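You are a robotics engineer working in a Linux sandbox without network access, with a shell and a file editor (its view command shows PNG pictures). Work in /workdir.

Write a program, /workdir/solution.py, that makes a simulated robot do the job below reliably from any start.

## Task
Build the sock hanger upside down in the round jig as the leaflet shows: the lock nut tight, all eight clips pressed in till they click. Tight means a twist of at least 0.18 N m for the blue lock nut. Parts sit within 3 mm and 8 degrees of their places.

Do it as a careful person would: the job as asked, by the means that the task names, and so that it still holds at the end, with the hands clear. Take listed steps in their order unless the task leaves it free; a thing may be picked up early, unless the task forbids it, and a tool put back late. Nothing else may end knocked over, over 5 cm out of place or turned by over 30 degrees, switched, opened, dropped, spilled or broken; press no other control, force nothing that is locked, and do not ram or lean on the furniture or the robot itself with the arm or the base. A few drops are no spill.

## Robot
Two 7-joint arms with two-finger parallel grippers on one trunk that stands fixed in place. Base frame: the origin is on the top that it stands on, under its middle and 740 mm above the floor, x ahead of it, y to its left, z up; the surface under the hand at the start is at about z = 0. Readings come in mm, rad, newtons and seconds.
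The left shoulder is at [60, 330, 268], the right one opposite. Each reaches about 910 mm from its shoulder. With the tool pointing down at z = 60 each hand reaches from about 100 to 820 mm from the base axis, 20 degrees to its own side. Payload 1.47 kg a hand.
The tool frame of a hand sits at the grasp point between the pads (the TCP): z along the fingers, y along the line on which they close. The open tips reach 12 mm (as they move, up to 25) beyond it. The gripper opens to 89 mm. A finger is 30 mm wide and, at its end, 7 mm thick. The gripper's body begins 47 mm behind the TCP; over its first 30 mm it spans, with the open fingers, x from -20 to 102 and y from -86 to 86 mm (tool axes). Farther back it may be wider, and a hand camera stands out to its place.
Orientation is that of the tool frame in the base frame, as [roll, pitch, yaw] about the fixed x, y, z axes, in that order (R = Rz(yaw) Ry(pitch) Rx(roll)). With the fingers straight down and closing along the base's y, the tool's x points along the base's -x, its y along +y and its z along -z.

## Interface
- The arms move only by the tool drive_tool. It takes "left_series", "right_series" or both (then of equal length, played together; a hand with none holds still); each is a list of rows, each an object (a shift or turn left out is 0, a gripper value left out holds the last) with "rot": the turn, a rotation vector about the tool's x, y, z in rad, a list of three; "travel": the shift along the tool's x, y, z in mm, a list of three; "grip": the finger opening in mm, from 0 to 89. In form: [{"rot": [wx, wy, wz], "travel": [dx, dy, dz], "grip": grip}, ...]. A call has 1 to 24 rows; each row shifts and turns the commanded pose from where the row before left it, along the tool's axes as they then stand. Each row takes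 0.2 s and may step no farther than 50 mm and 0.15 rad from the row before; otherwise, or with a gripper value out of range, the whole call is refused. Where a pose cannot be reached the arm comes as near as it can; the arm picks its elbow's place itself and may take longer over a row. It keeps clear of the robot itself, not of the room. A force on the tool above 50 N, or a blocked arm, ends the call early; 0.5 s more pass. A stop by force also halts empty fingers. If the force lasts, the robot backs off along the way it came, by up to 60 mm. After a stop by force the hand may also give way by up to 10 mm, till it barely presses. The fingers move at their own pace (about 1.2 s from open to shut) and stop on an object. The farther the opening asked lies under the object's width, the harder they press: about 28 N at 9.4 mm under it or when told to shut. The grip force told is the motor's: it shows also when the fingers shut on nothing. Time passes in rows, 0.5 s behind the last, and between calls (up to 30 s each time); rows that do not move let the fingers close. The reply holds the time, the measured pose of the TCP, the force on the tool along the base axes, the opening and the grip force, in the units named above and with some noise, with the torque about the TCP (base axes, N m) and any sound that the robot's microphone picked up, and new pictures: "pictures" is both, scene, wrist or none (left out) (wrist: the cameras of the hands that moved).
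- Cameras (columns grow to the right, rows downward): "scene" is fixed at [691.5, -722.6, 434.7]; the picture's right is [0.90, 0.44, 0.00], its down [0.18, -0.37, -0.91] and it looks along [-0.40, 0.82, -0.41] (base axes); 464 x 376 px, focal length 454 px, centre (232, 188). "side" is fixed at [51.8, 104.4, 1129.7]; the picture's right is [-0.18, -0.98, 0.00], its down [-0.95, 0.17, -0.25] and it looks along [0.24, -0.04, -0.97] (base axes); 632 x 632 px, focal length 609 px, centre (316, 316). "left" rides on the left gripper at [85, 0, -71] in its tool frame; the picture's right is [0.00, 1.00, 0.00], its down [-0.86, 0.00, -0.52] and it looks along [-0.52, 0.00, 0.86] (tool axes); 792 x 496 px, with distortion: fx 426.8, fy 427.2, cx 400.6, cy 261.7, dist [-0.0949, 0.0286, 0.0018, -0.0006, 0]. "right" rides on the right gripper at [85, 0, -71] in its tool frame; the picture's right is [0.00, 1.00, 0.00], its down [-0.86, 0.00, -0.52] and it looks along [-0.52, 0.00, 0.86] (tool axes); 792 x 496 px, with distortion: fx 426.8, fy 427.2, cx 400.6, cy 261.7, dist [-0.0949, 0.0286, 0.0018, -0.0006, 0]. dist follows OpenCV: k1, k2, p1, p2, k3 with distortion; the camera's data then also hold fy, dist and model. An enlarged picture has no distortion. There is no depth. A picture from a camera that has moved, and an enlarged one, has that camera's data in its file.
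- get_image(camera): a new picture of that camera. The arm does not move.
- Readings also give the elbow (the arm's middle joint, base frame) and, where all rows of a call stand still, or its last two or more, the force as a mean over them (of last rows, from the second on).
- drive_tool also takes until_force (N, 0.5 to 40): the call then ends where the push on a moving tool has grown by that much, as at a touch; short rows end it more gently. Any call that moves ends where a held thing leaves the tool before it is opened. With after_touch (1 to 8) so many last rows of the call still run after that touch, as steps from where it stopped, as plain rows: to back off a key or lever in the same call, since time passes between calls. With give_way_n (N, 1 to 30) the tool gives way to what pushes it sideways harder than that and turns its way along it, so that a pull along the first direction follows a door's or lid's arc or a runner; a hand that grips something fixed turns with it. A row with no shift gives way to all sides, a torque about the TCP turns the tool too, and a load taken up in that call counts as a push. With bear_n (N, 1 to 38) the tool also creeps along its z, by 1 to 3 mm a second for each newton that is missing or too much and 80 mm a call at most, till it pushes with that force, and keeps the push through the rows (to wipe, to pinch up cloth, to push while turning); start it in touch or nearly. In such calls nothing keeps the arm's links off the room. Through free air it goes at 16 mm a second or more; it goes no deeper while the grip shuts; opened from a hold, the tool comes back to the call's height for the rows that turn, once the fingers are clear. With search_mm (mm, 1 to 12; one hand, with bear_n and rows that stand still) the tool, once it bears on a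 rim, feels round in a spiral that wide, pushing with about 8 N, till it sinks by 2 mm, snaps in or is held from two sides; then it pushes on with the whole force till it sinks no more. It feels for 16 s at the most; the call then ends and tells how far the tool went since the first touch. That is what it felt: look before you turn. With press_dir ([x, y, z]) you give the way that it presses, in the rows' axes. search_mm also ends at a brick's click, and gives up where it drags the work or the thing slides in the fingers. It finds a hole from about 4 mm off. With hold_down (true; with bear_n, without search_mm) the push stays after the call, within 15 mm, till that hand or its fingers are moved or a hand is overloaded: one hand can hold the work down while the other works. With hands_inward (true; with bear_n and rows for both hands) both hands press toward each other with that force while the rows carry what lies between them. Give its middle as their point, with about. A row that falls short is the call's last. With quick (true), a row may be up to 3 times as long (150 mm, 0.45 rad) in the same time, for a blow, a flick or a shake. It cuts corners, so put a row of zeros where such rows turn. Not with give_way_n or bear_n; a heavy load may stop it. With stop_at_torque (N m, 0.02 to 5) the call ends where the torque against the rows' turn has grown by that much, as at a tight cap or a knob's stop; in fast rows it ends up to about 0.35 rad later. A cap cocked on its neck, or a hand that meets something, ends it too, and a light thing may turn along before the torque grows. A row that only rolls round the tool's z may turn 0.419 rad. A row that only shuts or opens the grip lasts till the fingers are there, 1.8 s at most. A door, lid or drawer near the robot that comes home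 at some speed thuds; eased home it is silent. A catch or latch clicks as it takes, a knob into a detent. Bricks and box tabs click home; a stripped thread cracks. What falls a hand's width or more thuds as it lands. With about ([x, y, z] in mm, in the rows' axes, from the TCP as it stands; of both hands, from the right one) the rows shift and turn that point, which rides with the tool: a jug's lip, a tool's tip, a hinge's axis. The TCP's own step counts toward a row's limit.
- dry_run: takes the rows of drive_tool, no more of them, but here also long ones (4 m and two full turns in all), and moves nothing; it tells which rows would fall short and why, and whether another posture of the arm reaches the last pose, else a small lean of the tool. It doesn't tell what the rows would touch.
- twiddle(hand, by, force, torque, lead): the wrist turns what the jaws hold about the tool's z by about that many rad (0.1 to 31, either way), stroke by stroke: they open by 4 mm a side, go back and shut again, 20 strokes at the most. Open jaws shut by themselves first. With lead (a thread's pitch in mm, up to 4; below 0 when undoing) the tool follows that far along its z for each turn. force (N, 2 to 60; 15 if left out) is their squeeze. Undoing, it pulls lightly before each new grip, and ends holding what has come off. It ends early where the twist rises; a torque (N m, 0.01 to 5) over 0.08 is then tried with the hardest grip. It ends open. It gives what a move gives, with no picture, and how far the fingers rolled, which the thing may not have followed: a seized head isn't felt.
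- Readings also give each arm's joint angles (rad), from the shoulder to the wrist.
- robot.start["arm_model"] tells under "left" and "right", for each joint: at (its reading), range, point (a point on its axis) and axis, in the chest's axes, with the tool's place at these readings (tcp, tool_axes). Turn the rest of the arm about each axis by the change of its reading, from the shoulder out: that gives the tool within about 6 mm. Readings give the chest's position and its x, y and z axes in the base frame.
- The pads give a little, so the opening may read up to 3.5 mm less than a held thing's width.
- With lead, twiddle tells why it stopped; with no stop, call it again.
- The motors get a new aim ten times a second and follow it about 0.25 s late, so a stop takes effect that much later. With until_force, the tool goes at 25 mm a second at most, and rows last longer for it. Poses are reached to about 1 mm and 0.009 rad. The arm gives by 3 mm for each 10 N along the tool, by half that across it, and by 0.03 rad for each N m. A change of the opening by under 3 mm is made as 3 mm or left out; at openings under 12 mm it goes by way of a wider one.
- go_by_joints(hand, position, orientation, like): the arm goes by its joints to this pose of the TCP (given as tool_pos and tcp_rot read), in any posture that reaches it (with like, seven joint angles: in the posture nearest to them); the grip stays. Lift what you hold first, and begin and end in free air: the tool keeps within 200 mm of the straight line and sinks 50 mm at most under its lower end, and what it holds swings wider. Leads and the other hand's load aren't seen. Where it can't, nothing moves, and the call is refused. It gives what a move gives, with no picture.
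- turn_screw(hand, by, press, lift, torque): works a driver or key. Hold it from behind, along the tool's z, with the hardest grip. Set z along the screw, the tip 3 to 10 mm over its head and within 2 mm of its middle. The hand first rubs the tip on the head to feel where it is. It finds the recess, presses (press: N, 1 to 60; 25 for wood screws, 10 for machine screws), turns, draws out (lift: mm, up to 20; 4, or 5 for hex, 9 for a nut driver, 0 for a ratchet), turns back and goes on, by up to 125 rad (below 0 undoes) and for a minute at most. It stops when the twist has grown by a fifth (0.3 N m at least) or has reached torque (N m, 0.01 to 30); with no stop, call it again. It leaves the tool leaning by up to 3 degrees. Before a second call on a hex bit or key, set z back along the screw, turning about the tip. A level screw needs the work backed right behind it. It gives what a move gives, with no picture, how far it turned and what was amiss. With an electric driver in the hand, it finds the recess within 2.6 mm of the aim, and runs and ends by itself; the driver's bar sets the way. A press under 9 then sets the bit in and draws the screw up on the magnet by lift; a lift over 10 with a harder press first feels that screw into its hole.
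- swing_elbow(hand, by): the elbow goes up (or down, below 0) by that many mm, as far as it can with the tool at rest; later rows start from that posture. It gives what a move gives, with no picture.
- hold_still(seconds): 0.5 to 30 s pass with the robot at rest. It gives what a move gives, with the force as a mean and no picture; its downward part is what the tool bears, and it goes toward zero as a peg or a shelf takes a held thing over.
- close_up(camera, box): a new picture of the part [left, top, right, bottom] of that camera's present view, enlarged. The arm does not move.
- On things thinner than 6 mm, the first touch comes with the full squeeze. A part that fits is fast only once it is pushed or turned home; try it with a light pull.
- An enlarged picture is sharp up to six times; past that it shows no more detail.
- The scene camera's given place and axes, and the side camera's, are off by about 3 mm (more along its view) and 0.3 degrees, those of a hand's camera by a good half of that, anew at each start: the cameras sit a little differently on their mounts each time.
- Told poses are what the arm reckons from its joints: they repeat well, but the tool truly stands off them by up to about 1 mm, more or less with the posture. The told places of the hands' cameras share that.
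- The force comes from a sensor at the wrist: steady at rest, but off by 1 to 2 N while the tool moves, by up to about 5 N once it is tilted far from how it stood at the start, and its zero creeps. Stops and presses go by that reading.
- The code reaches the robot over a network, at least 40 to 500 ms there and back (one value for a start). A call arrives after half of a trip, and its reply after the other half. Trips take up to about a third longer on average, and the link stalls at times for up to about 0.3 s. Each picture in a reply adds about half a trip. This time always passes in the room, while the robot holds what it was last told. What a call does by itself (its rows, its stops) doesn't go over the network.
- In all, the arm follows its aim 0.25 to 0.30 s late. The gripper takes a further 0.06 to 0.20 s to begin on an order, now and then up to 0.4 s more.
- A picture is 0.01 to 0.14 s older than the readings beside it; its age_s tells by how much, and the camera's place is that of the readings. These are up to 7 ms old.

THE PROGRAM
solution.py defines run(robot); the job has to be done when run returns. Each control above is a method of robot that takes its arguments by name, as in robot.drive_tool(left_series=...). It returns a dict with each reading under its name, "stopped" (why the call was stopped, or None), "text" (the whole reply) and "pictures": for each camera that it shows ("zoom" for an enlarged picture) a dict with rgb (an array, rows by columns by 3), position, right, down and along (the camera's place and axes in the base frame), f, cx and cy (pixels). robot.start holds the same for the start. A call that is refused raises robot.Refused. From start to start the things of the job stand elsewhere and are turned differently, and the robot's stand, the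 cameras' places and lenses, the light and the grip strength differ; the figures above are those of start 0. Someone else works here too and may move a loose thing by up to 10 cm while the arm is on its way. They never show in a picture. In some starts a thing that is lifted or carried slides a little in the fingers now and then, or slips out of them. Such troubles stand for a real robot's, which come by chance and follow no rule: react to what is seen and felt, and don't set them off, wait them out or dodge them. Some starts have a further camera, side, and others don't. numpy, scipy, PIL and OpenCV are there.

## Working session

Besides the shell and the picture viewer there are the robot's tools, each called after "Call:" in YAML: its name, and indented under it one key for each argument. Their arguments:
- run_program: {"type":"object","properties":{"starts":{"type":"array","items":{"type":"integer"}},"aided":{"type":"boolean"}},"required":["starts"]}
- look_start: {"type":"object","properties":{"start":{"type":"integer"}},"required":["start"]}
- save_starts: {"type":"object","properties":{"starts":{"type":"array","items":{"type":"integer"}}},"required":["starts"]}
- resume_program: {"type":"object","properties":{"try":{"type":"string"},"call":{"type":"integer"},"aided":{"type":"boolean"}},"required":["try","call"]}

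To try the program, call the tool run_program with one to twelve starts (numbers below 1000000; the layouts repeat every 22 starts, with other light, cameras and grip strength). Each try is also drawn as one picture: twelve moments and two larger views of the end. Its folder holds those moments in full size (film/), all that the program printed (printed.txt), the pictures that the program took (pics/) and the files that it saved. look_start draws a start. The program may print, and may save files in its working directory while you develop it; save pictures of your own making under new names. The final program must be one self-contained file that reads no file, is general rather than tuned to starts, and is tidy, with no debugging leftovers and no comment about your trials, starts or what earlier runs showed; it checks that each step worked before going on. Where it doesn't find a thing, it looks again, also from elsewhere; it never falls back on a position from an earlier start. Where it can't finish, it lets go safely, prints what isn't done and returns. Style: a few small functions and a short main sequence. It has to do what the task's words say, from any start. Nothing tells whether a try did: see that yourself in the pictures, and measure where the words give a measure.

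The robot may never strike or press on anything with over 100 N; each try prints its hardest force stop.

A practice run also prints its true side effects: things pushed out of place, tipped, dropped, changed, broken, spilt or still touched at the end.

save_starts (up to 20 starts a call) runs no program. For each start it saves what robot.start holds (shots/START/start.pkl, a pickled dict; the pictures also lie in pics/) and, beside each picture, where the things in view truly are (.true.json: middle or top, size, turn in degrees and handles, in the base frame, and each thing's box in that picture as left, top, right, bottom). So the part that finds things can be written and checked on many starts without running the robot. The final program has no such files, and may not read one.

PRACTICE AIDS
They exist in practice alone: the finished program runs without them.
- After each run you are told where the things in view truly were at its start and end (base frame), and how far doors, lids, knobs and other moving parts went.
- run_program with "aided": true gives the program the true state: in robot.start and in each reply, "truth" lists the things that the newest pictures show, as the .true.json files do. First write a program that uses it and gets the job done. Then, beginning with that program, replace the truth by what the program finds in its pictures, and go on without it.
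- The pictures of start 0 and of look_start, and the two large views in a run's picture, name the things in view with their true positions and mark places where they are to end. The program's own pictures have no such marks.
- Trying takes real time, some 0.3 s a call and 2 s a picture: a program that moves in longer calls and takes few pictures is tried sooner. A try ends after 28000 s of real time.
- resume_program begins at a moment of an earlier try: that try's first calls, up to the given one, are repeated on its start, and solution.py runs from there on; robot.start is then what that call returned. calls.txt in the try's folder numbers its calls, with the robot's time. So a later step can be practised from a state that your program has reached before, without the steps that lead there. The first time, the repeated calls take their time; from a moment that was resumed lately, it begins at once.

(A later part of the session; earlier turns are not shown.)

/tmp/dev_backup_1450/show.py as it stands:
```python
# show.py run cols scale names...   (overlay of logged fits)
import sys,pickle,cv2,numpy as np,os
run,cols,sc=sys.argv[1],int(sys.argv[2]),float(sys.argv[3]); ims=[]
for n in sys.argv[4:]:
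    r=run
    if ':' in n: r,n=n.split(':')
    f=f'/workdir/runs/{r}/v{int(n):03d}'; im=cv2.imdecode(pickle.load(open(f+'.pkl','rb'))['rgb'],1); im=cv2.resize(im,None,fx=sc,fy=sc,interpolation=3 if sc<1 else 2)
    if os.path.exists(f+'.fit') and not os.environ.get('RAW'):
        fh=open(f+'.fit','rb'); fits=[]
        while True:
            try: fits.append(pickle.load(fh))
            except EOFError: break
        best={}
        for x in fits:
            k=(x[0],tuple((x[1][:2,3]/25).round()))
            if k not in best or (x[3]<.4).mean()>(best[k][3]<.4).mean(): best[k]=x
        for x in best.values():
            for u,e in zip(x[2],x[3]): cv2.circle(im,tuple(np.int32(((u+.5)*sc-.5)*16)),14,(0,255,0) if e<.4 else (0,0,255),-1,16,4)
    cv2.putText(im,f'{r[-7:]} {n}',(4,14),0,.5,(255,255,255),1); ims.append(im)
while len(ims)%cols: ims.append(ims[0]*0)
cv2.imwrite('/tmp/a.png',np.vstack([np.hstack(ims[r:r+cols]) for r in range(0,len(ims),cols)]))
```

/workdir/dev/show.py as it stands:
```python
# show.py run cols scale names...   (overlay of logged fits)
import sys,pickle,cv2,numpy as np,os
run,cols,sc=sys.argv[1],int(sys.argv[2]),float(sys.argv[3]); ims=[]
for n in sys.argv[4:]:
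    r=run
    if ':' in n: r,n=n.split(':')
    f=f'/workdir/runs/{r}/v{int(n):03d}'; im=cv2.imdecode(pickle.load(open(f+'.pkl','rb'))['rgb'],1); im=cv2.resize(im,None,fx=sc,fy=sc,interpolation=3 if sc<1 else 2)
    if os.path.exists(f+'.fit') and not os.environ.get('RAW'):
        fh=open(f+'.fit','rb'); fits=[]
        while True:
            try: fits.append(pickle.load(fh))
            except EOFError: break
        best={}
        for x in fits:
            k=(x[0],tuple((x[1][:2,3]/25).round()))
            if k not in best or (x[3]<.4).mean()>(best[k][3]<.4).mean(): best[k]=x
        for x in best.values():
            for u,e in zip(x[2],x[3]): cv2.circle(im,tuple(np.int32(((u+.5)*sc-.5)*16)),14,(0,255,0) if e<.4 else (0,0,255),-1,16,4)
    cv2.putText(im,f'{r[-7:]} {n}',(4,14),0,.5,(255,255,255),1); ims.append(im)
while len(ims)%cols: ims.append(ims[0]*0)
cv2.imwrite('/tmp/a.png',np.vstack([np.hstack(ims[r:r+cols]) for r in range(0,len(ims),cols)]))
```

```bash
cd /workdir; grep -E "^CYCLE|TROUBLE|^height|^TILT" runs/055_start73/log.txt | sed -E 's/\[\(.*//' | cut -c1-110 | awk '/^TILT/{t=$2; next} /^height/{h=$2; next} {print t, h, $0}' | head -60
```

```text
 7.9 CYCLE 1 A ok [2.  1.6 1.  1.5 0.6 1.5 2.4 1.6] [-3.03  0.48] 
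0.0 8.67 CYCLE 2 A ok [2.1 1.6 1.9 1.5 0.6 1.5 2.4 2.5] [-3.02 -0.21] 
2.7 8.55 CYCLE 3 A ok [2.1 1.1 1.9 2.4 0.6 2.3 2.4 2.3] [-3.37 -0.14] 
-1.0 12.22 CYCLE 4 A ok [2.1 1.6 1.9 2.4 0.6 2.3 2.4 2.3] [-3.27 -0.07] 
2.0 12.29 CYCLE 5 A ok [2.  3.8 1.2 2.9 1.2 2.3 2.9 1.3] [-3.26 -0.65] 
3.5 12.45 CYCLE 6 A ok [2.  4.8 2.  2.4 1.2 2.3 2.9 1.3] [-2.51  0.15] 
3.2 8.17 CYCLE 7 A POP [3.1 7.1 2.  2.4 0.6 2.3 2.9 1.3] [-2.82  0.21] 
3.2 8.17 TROUBLE the lock nut had to come off again
3.2 8.67 CYCLE 8 A ok [2.1 2.5 1.9 2.3 0.6 1.5 2.4 2.3] [-2.93  0.1 ] 
2.7 8.67 CYCLE 9 A ok [2.1 1.3 1.9 2.4 0.7 2.  2.1 1.3] [-2.51  0.08] 
-1.0 8.57 CYCLE 11 A ok [2.1 1.6 2.  2.4 0.6 2.3 3.4 2.3] [-2.7   0.03] 
3.5 8.21 CYCLE 12 A ok [3.1 1.6 2.  2.4 0.6 2.3 2.9 2.3] [-3.04 -0.1 ] 
3.2 8.25 CYCLE 14 A ok [3.  1.1 2.5 2.9 1.2 2.8 3.4 1.3] [-3.22 -0.07] 
2.7 8.61 CYCLE 15 A ok [2.  1.6 1.2 1.5 0.7 2.3 2.4 1.6] [-2.82  0.05] 
-1.0 12.32 CYCLE 16 A ok [2.  0.5 2.  1.5 0.7 2.3 1.5 1.3] [-1.53  0.13] 
2.0 9.06 CYCLE 17 A ok [1.  0.5 1.2 1.5 1.3 2.3 1.5 1.3] [-1.68 -0.01] 
3.5 8.26 CYCLE 18 A ok [1.  0.5 1.2 1.5 0.7 1.1 2.1 1.6] [-1.71 -0.04] 
```

```bash
cd /workdir && n=$(grep -n "^plan lock" runs/054_start68/log.txt | head -1 | cut -d: -f1); sed -n "$((n-1)),$((n+22))p" runs/054_start68/log.txt | cut -c1-200; a=$(sed -n "$((n-1))p" runs/054_start68/log.txt | cut -d' ' -f2); sed -n "$((a+10)),$((a+25))p" runs/054_start68/calls.txt | tr '\n' ';'; RAW=1 python3 dev/show.py 054_start68 2 0.8 51 52 054_start72:47 054_start72:48 054_start67:66 054_start67:67
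```

```text
ADVANCE 296 10
plan lock nut [457. 277.  11.] 12 lean 0 -> 0 cpu 2.41
look v050 left 527.3 [457.7 276.9  80.8] hd 5 J [ 0.1  0.   0.   2.5 -0.   0.6  0.2]
   fit inspect NUT 0.69 n153 d [-0.33 -0.30 0.11 | 0.00 0.01 6.71]
   fit inspect NUT 0.64 n153 d [0.35 0.32 0.10 | -0.01 -0.01 5.43]
  . l 531.9 drive 7 {'until_force': 4} [456.8 276.   30.8] F [ 0.4  0.2 -0.4] T [-0.03  0.06  0.  ] w 45.2 J3 0.0 
  . l 533.4 drive 1 {} [456.7 276.   30.6] F [ 0.4  0.5 -0.2] T [-0.08  0.06  0.  ] w 28.4 J3 0.0 
  . l 535.3 drive 6 {'until_force': 12} [456.5 276.   56.9] F [ 0.4  0.2 -0.7] T [-0.03  0.07 -0.01] w 28.4 J3 0.0 
look v051 left 541.9 [366.1  48.3 139.2] hd -90 J [ 0.5 -0.1  0.3  2.4  0.   0.8 -0.8]
   fit measure_load NUT 0.65 n113 d [0.82 0.27 0.00 | 0.01 0.01 0.01]
   fit measure_load NUT 0.67 n114 d [0.57 0.29 -0.03 | 0.10 0.90 -0.09]
   fit measure_load NUT 0.64 n114 d [0.41 0.28 5.79 | 0.09 0.93 -0.17]
   fit measure_load NUT 0.66 n114 d [-1.26 0.28 1.98 | 0.12 10.43 0.04]
   fit measure_load NUT 0.66 n114 d [2.27 0.27 2.15 | 0.13 -8.60 -0.25]
   fit measure JIG 1.00 n144 d [0.01 0.03 0.03 | 0.00 -0.00 -0.03]
   over [ 0.42 -0.26 19.31] [ 0.1  -0.51 -0.16]
  . l 547.0 drive 10 {'until_force': 4} [364.9  50.  119.6] F [-0.1  0.3  0.2] T [-0.01  0.06  0.01] w 28.4 J3 0.3 stopped in row 6 (left hand): TOUCH
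height 8.63
  . l 551.4 drive 10 {'until_force': 12} [365.6  49.6 164.5] F [ 0.1  0.6 -0.5] T [-0.08  0.02  0.  ] w 34.4 J3 0.3 
look v052 left 553.4 [365.6  49.6 164.4] hd -90 J [ 0.5 -0.1  0.3  2.3  0.   0.9 -0.9]
   fit measure JIG 1.00 n155 d [-0.02 -0.02 0.02 | 0.00 -0.00 -0.06]
   fit measure NUT 0.74 n155 d [-0.03 -0.29 0.00 | 0.00 0.01 1.07]
BUILT lock nut [-1.87 -0.76 89.00 | 0.01 -0.00 -178.93]
ADVANCE 319 11
306 533.4 s drive_tool;307 535.3 s drive_tool;308 536.8 s drive_tool;309 540.1 s drive_tool;310 541.0 s drive_tool;311 541.9 s drive_tool;312 543.1 s drive_tool;313 544.1 s drive_tool;314 545.0 s drive_tool;315 547.0 s drive_tool;316 548.7 s drive_tool;317 551.4 s drive_tool;318 552.5 s drive_tool;319 553.4 s drive_tool;320 555.2 s drive_tool;321 555.4 s dry_run;
```

View /tmp/a.png

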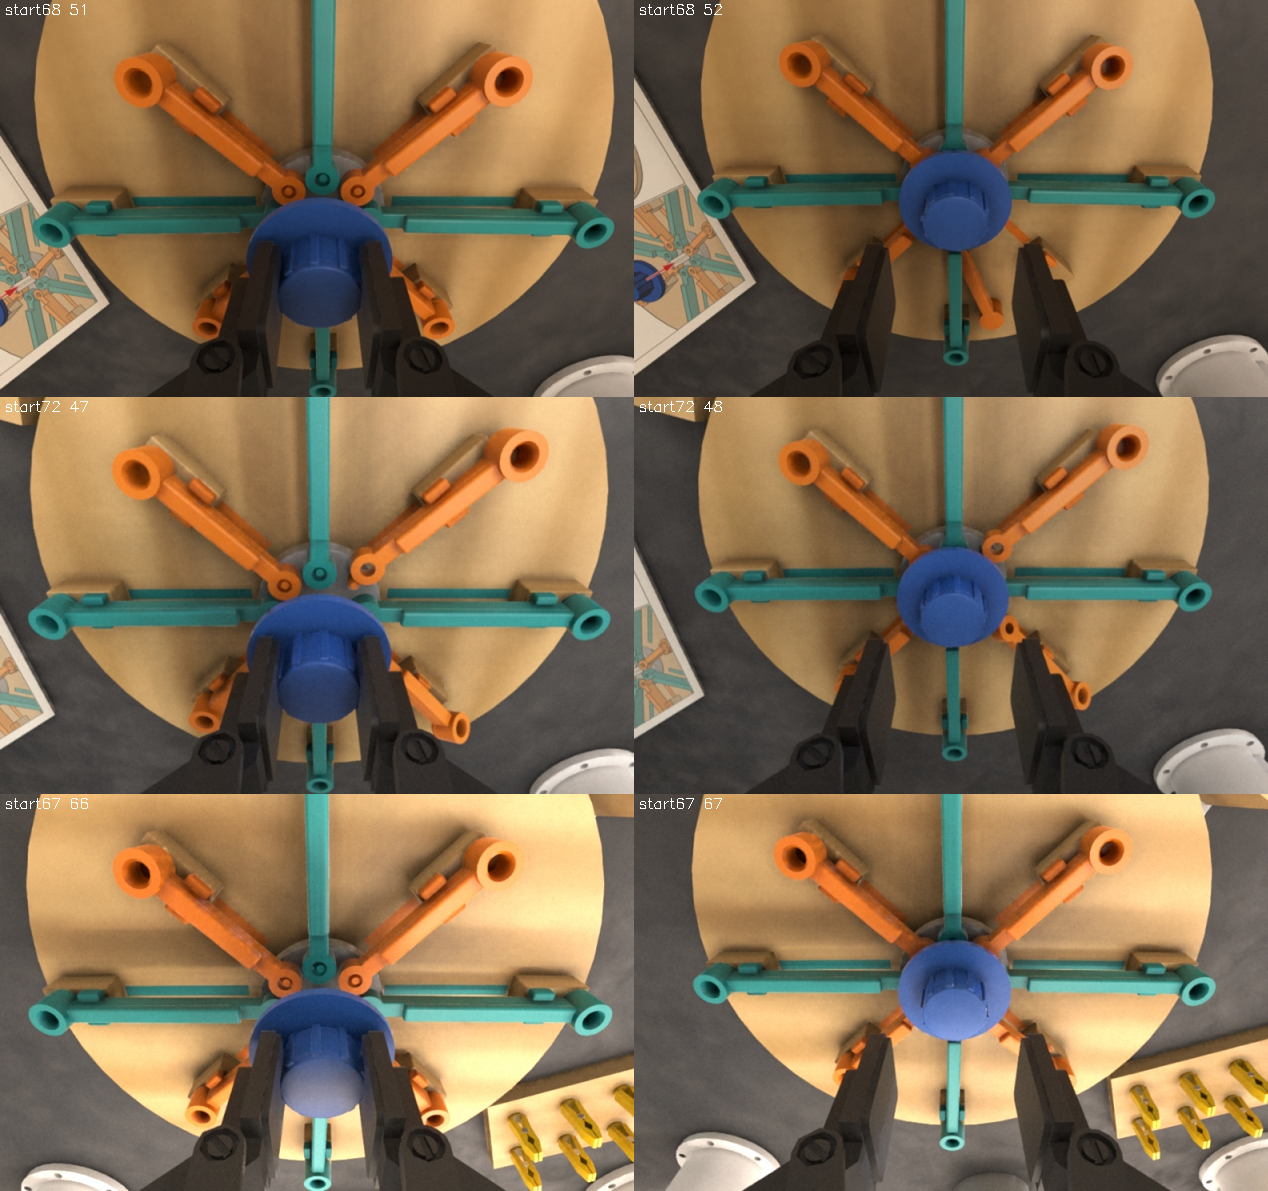

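```bash
cd /workdir && grep -E "^look|^BUILT|TOUCH|heard" runs/054_start72/log.txt | awk '/^look/{printf "%s ", $2; next} /^BUILT/{print $2,$3,$4,$5,$6,$7; next} {printf "T "}' | sed -n 1,11p | cut -c1-120; RAW=1 python3 dev/show.py 054_start72 3 0.6 35 36 38 39 41 42 44 45 47
```

```text
v001 v002 v003 v004 v005 v006 v007 v008 v009 v010 T v011 hook [1.51 -0.22 58.00 | 0.00
v012 v013 T v014 hub [-0.04 0.47 62.00 | -0.00
v015 v016 v017 v018 v019 v020 v021 v022 v023 T v024 orange arm [15.51 15.60 72.00 |
v025 v026 T v027 orange arm [14.77 -14.90 72.00 |
v028 v029 T v030 orange arm [-15.99 16.12 72.00 |
v031 v032 T v033 orange arm [-16.26 -14.53 72.00 |
v034 v035 T v036 teal arm [-0.45 -21.22 72.00 |
v037 v038 T v039 teal arm [20.73 -0.80 71.99 |
v040 v041 T v042 teal arm [-0.23 21.35 72.00 |
v043 v044 T v045 teal arm [-21.86 0.21 72.01 |
v046 v047 T v048 lock nut [-0.25 -0.65 89.00 |
```

View /tmp/a.png

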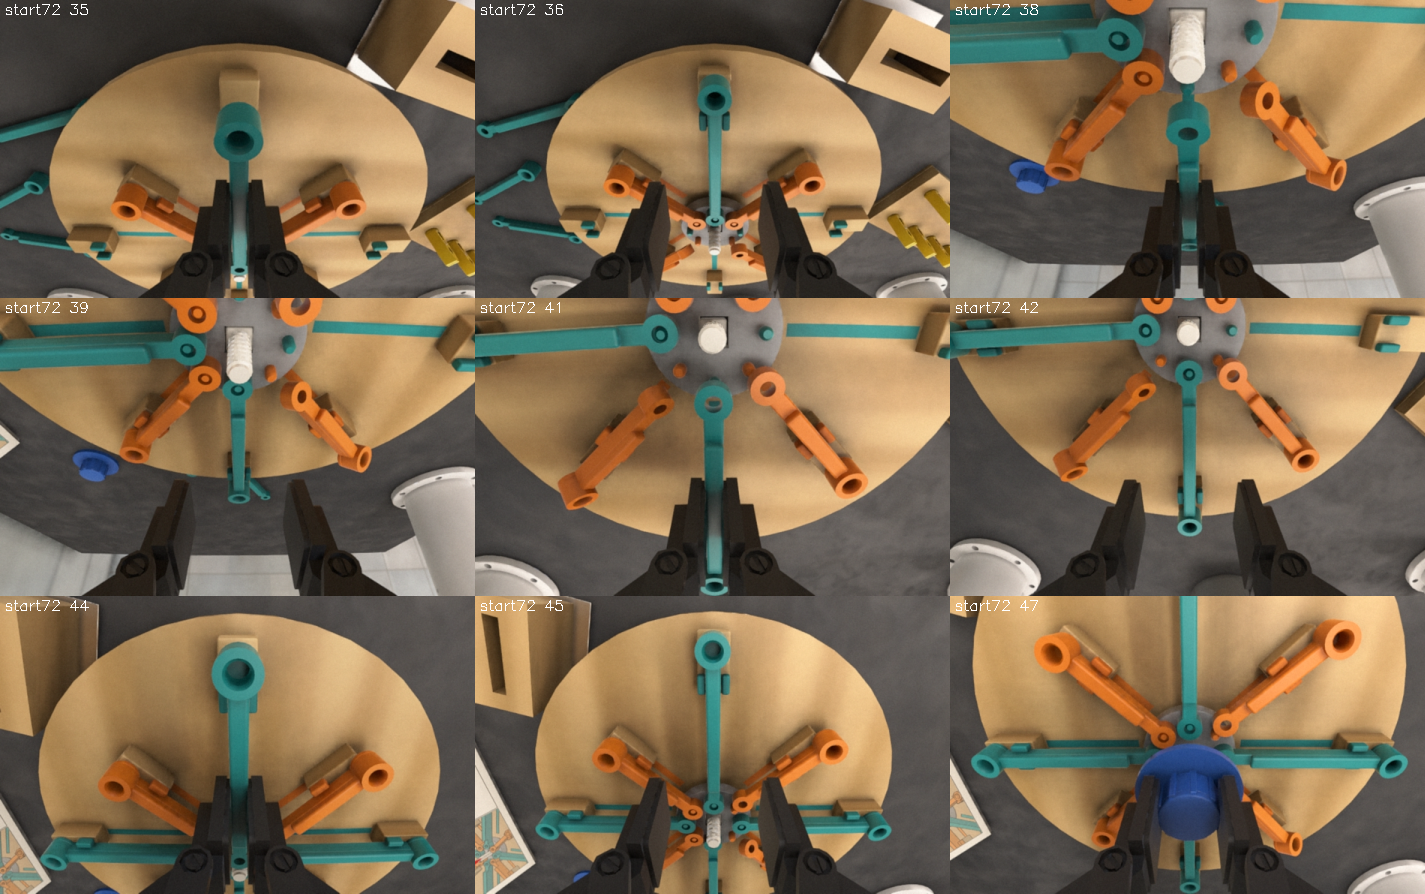

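```bash
cd /workdir && for r in 048_start39 047_start12; do grep -E "^look|^BUILT lock" runs/$r/log.txt | grep -B2 -m1 "BUILT lock" | cut -c1-10 | tr '\n' ' '; done; RAW=1 python3 dev/show.py 054_start67 4 0.5 50 51 52 54 66 68 69 70 054_start77:50 054_start77:51 054_start77:52 054_start77:54
```

```text
look v059  look v060  BUILT lock look v150  look v151  BUILT lock 
```

View /tmp/a.png

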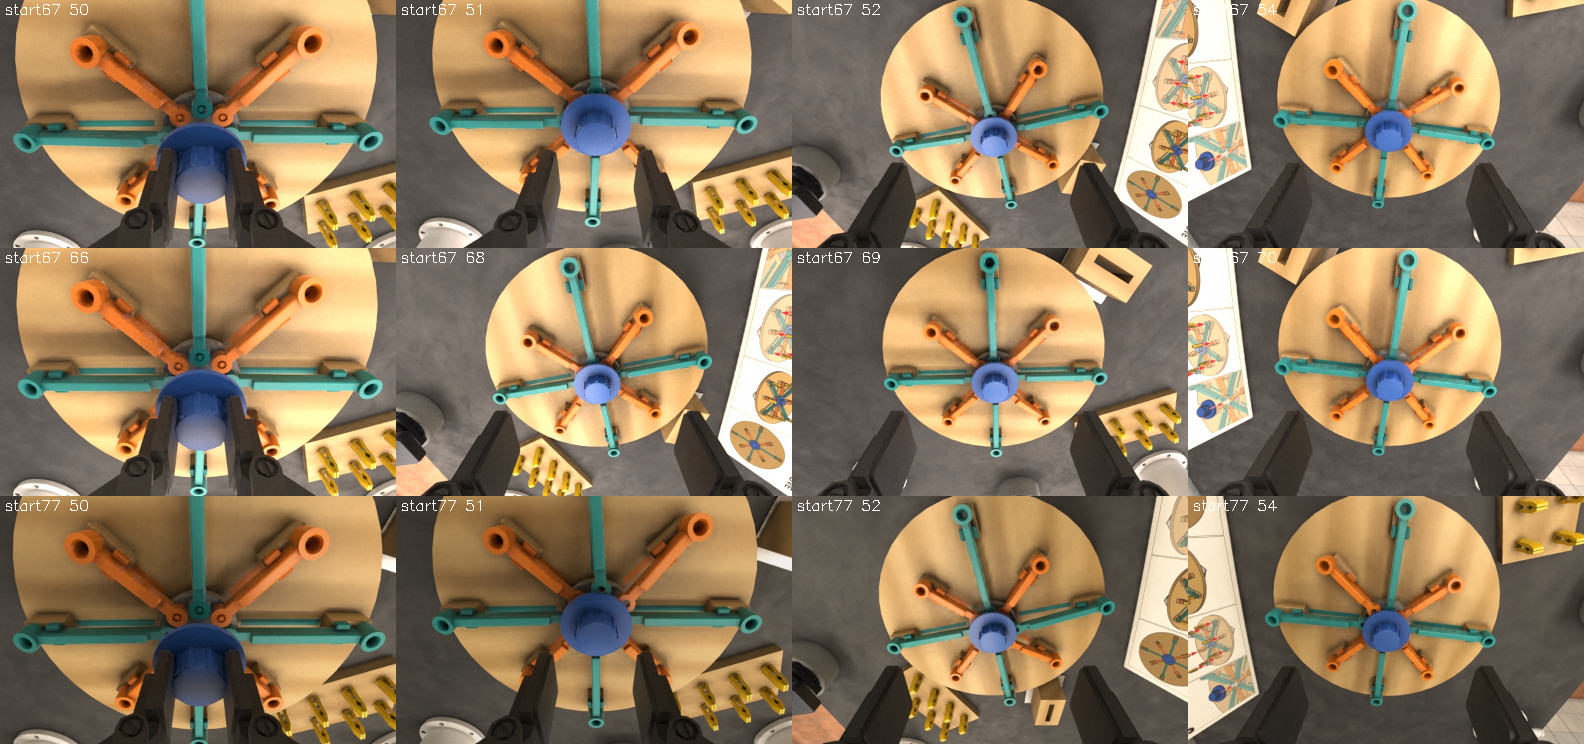

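```bash
cd /workdir; wc -l dev/p*.py; cat dev/build.sh dev/res.sh dev/edit.py; cat dev/p1_base.py dev/p2_shapes.py
```

```text
  100 dev/p1_base.py
  163 dev/p2_shapes.py
  335 dev/p3_vision.py
  173 dev/p4_hand.py
  131 dev/p5_kinds.py
  474 dev/p6_bench.py
  272 dev/p7_job.py
   37 dev/pop_test.py
    5 dev/pre_lock.py
   18 dev/pre_pop.py
 1708 total
cd /workdir; cat dev/p[1-7]_*.py $@ > solution.py; python3 -c "import solution" ; rm -f log.txt; rm -rf __pycache__
# res.sh run call [extra.py] : build for a resume from a snapshot
cd /workdir; (echo -n "CALL = $2; SNAP = "; cat runs/$1/snap$(printf %04d $2).txt; echo) > /tmp/snap.py; sh dev/build.sh dev/dbg.py /tmp/snap.py $3
def edit(f,*pairs):
    s=open('/workdir/dev/'+f).read()
    for a,b in pairs:
        if isinstance(a,tuple): a=s[s.index(a[0]):s.index(a[1],s.index(a[0]))]
        assert s.count(a)==1,(f,a,s.count(a)); s=s.replace(a,b)
    open('/workdir/dev/'+f,'w').write(s)
"""Builds the sock hanger in its jig: hook, hub, eight arms, lock nut, eight clips.

Lengths are in mm and poses are 4 x 4 matrices in the base frame. A hand's "heading" is the
compass direction of its tool x, the side that carries the camera.
"""
from dataclasses import dataclass
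from functools import cached_property
from itertools import product

import cv2
import numpy as np
from scipy import ndimage
from scipy.optimize import least_squares
from scipy.spatial import ConvexHull, KDTree
from scipy.spatial.transform import Rotation


class Trouble(Exception):
    """A step did not work."""


class DeadEnd(Exception):
    """The job can't go on."""


# ---------------------------------------------------------------- poses

def pose_of(position=(0, 0, 0), turn=(0, 0, 0)):
    pose = np.eye(4)
    pose[:3, :3] = cv2.Rodrigues(np.array(turn, float))[0]
    pose[:3, 3] = position
    return pose


def level(position, yaw=0.0):
    return pose_of(position, (0, 0, yaw))


def tool_down(position, heading, lean=0.0):
    return level(position, heading) @ pose_of(turn=(np.pi, 0, 0)) @ pose_of(turn=(0, lean, 0))


def shifted(pose, shift):
    return pose_of(shift) @ pose


def raised(pose, height):
    return shifted(pose, (0, 0, height))


def apply(pose, points):
    return np.asarray(points, float) @ pose[:3, :3].T + pose[:3, 3]


def turn_of(pose):
    return Rotation.from_matrix(pose[:3, :3]).as_rotvec()


def yaw_of(pose):
    return np.arctan2(pose[1, 0] - pose[0, 1], pose[0, 0] + pose[1, 1])


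def heading_of(pose):
    return np.arctan2(pose[0, 1], -pose[1, 1])


def tilt_of(pose):
    return np.arccos(np.clip(pose[2, 2], -1, 1))


def lean_of(tool):
    return np.pi - tilt_of(tool)


def backed(tool, distance):
    return tool @ pose_of((0, 0, -distance))


def alike(pose, other, within=5):
    return bool(norm((pose - other)[:3, 3]) < within and norm(turn_of(inv(pose) @ other)) < 0.15)


def wrap(angle, period=2 * np.pi):
    return (angle + period / 2) % period - period / 2


def unit(angle):
    return np.array([np.cos(angle), np.sin(angle), 0.0])


def bearing(vector):
    return np.arctan2(vector[1], vector[0])


def lattice(*axes):
    return np.stack(np.meshgrid(*axes, indexing="ij"), -1).astype(float)


inv, norm = np.linalg.inv, np.linalg.norm
QUARTERS, TWELFTHS, BOTH_WAYS = np.arange(4) * np.pi / 2, np.arange(12) * np.pi / 6, (0, np.pi)


# ---------------------------------------------------------------- shapes of the things

JIG_TOP, JIG_RADIUS, REST_TOP, PIN_CIRCLE, TRAY_TOP = 58.0, 144.0, 72.0, 21.5, 16.0
WRIST_LENGTH = 247.0


class Solid:
    """A convex piece. Its colour names the contrast that its outline is found by."""

    def __init__(self, vertices, colour=None):
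        self.vertices, self.colour = np.asarray(vertices, float), colour
        self.faces = np.unique(ConvexHull(self.vertices).equations.round(4), axis=0)

    def hides(self, eye, points, grow, reach=1.0):
        """Which sight lines pass through it, grown by grow, up to reach times the way to their point."""
        outside = self.faces[:, :3] @ eye + self.faces[:, 3] - grow
        rate = (points - eye) @ self.faces[:, :3].T + 1e-9
        crossing = -outside / rate
        return np.where(rate < 0, crossing, 0).max(1) < np.where(rate > 0, crossing, 99).min(1).clip(max=reach)

    def shell(self, pitch=4.0):
        """Points on and just under its surface."""
        low, high = self.vertices.min(0), self.vertices.max(0)
        grid = lattice(*[np.linspace(a, b, int((b - a) / pitch) + 2) for a, b in zip(low, high)]).reshape(-1, 3)
        depth = -(grid @ self.faces[:, :3].T + self.faces[:, 3]).max(1)
        return np.vstack([self.vertices, grid[(depth > -0.01) & (depth < 0.8 * pitch)]])


class Shape:
    """Solids, and rims on upper faces: (anticlockwise corners, contrast of the inside)."""

    def __init__(self, solids, rims=(), folds=1):
        self.solids, self.rims, self.folds = solids, rims, folds
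        self.vertices = np.vstack([s.vertices for s in solids])
        self.middle = (self.vertices.min(0) + self.vertices.max(0)) / 2
        self.radius = norm(self.vertices - self.middle, axis=1).max()
        self.centres = np.array([s.vertices.mean(0) for s in solids])
        self.radii = np.array([norm(s.vertices - c, axis=1).max() for s, c in zip(solids, self.centres)])

    def in_line(self, eye, points):
        """The numbers of the solids that may stand in line with the eye and one of the points."""
        rays, toward = points - eye, self.centres - eye
        along = toward @ (rays / norm(rays, axis=1, keepdims=True)).T
        return np.flatnonzero(((toward ** 2).sum(1)[:, None] - along.clip(0) ** 2 < (self.radii[:, None] + 1) ** 2).any(1))

    @cached_property
    def cloud(self):
        return np.vstack([s.shell() for s in self.solids])


def circle(radius, z, centre=(0, 0, 0), count=32):
    return np.array([radius * unit(a) for a in np.linspace(0, 2 * np.pi, count + 1)]) + (*centre[:2], z)


def oblong(x0, x1, half, z, y=0.0):
    return np.array([(x0, y + half, z), (x0, y - half, z), (x1, y - half, z), (x1, y + half, z), (x0, y + half, z)])


def turned(profile, colour, centre=(0, 0, 0), count=32):
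    return Solid(np.vstack([circle(r, z, centre, count)[1:] for r, z in profile]), colour)


def block(x0, x1, half, z0, z1, colour=None, y=0.0, yaw=0.0):
    corners = np.vstack([oblong(x0, x1, half, z, y)[1:] for z in (z0, z1)])
    return Solid(apply(level((0, 0, 0), yaw), corners), colour)


def spoke_colour(spoke):
    return "orange" if spoke % 2 else "teal"


def arm_length(colour):
    return 106.0 if colour == "teal" else 70.0


def make_jig():
    solids = [turned([(JIG_RADIUS, 44), (JIG_RADIUS, JIG_TOP)], None, count=48), block(-50, 50, 35, 0, 44)]
    rims = [(oblong(-24.3, 24.3, 4.6, JIG_TOP), "dark")]
    for spoke in range(8):
        colour, yaw = spoke_colour(spoke), spoke * np.pi / 4
        end = PIN_CIRCLE + arm_length(colour)
        solids.append(block(end - 25, end + 8, 9, JIG_TOP, REST_TOP, yaw=yaw))
        solids += [block(end - 25, end - 13, 2.3, REST_TOP, REST_TOP + 5.5, y=y, yaw=yaw) for y in (-6.9, 6.9)]
        stripe = np.roll(oblong(35, end - 27, 3, JIG_TOP)[:4], 1, axis=0)
        rims.append((apply(level((0, 0, 0), yaw), stripe), colour))
    jig = Shape(solids, rims, folds=2)
    keep_off = [circle(JIG_RADIUS + 2, z, count=400) for z in (43, 50, JIG_TOP)]
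    jig.cloud = np.vstack([jig.cloud] + keep_off)
    return jig


def make_hook():
    """The whole hook, and the head that shows while it hangs in a slot."""
    post = [block(-5.9, 5.9, 5.9, 3.8, 13, "pale"), turned([(5.1, 13), (5.1, 36), (4.2, 38)], "pale", count=16)]
    bend = [(17 * np.cos(a), 0, 17 * np.sin(a) - 31.5) for a in np.radians(np.linspace(141, 365, 9))]
    spine = np.array([(0, 0, 0), (0, 0, -10.7), *bend])
    rings = [apply(pose_of(point, (0, np.arctan2(along[0], along[2]), 0)), circle(4, 0, count=12)[1:])
             for point, along in zip(spine, np.gradient(spine, axis=0))]
    loop, flange = [Solid(np.vstack(pair), "pale") for pair in zip(rings, rings[1:])], [(13, 0), (13, 3.8)]
    return (Shape([turned(flange, "pale")] + post + loop, [(circle(4.2, 38), "any")]),
            Shape([turned(flange, None)] + post, [(circle(13, 3.8), "pale")], folds=2))


def make_stand(head):
    rims = head.rims + [(oblong(-24.3, 24.3, 4.6, 0), "dark"), (oblong(-36, 36, 22, 0), "wood")]
    return Shape(head.solids + [block(-36, 36, 22, -JIG_TOP, 0)], rims, folds=2)


def make_hub():
    pins = [turned([(2.75, 10), (2.75, 15.3), (1.75, 17)], spoke_colour(k), PIN_CIRCLE * unit(k * np.pi / 4), 12)
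            for k in range(8)]
    return Shape([turned([(29.4, 0), (29.4, 10)], "any", count=48)] + pins, [(oblong(-6.35, 6.35, 6.35, 10), "any")], 4)


def make_arm(colour):
    end = (arm_length(colour), 0, 0)
    solids = [turned([(7.3, 0), (7.3, 8)], colour), turned([(8.8, 0), (8.8, 15)], colour, end),
              block(6, 17, 4, 0, 8, colour), block(15.5, end[0] - 7.5, 3.9, 0, 11.7, colour)]
    return Shape(solids, [(circle(3.25, 8), "dark"), (circle(5.35, 15, end), "dark"), (circle(8.8, 15, end), "light")])


def make_clip():
    def jaws(*profile):
        return Solid(np.vstack([oblong(-x, x, 5.9, z)[1:] for x, z in profile]), "yellow")
    return Shape([turned([(2.7, -10), (3.9, -8.2), (3.9, 0)], "yellow", count=16), turned([(7.3, 0), (7.3, 2.4)], "yellow"),
                  jaws((7.2, 2.4), (5.9, 17)), jaws((5.9, 17), (5.9, 31), (3.0, 40))], folds=2)


JIG, HUB, CLIP = make_jig(), make_hub(), make_clip()
HOOK, HOOK_HEAD = make_hook()
STAND = make_stand(HOOK_HEAD)
ARMS = {colour: make_arm(colour) for colour in ("teal", "orange")}
NUT = Shape([turned([(27.3, 0), (27.3, 4)], "blue", count=48), turned([(14.4, 4), (14.4, 21)], "blue")],
            [(circle(14.1, 21), "light")], folds=36)
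STAND_BLOCK = Shape([STAND.solids[-1], block(-40, 40, 35, -JIG_TOP, 3.5 - JIG_TOP)])
TRAY_CELL = Shape([turned([(34, -TRAY_TOP), (34, 0)], None, count=12)])
COLUMN = Shape([turned([(64, 0), (64, 12)], None), turned([(48, 12), (48, 330)], None)])
LEAFLET = Shape([Solid(np.vstack([oblong(-8, 190, 222, 0), oblong(182, 190, 222, 230)]))])


def tip_reach(opening):
    """How far the finger tips stand out beyond the TCP."""
    return np.interp(opening, (0, 15, 30, 45, 60, 75, 89), (24.8, 25.1, 24.8, 23.4, 21.0, 17.2, 12.0))


def gripper_boxes(opening):
    """Lower and upper corners, in the tool frame, of body, camera, cable box, wrist, fingers and knuckles."""
    tip, gap = tip_reach(opening), opening / 2
    boxes = [((-22, -58, -150), (22, 58, -47)), ((20, -22, -105), (102, 22, -47)), ((-75, -30, -170), (40, 30, -85)),
             ((-90, -90, -300), (90, 90, -190))]
    for x, out, back, front in ((15, 7, 50, 0), (9, 14, 50, 9), (19, 35, 75, 48)):
        boxes += [((-x, gap, tip - back), (x, gap + out, tip - front)), ((-x, -gap - out, tip - back), (x, -gap, tip - front))]
    return np.array(boxes, float)


def gripper_corners(opening):
    return np.array([corner for low, high in gripper_boxes(opening) for corner in product(*zip(low, high))])


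def finger_shape(opening):
    return Shape([block(a[0], b[0], (b[1] - a[1]) / 2, a[2], b[2], y=(a[1] + b[1]) / 2) for a, b in gripper_boxes(opening)[4:]])
```

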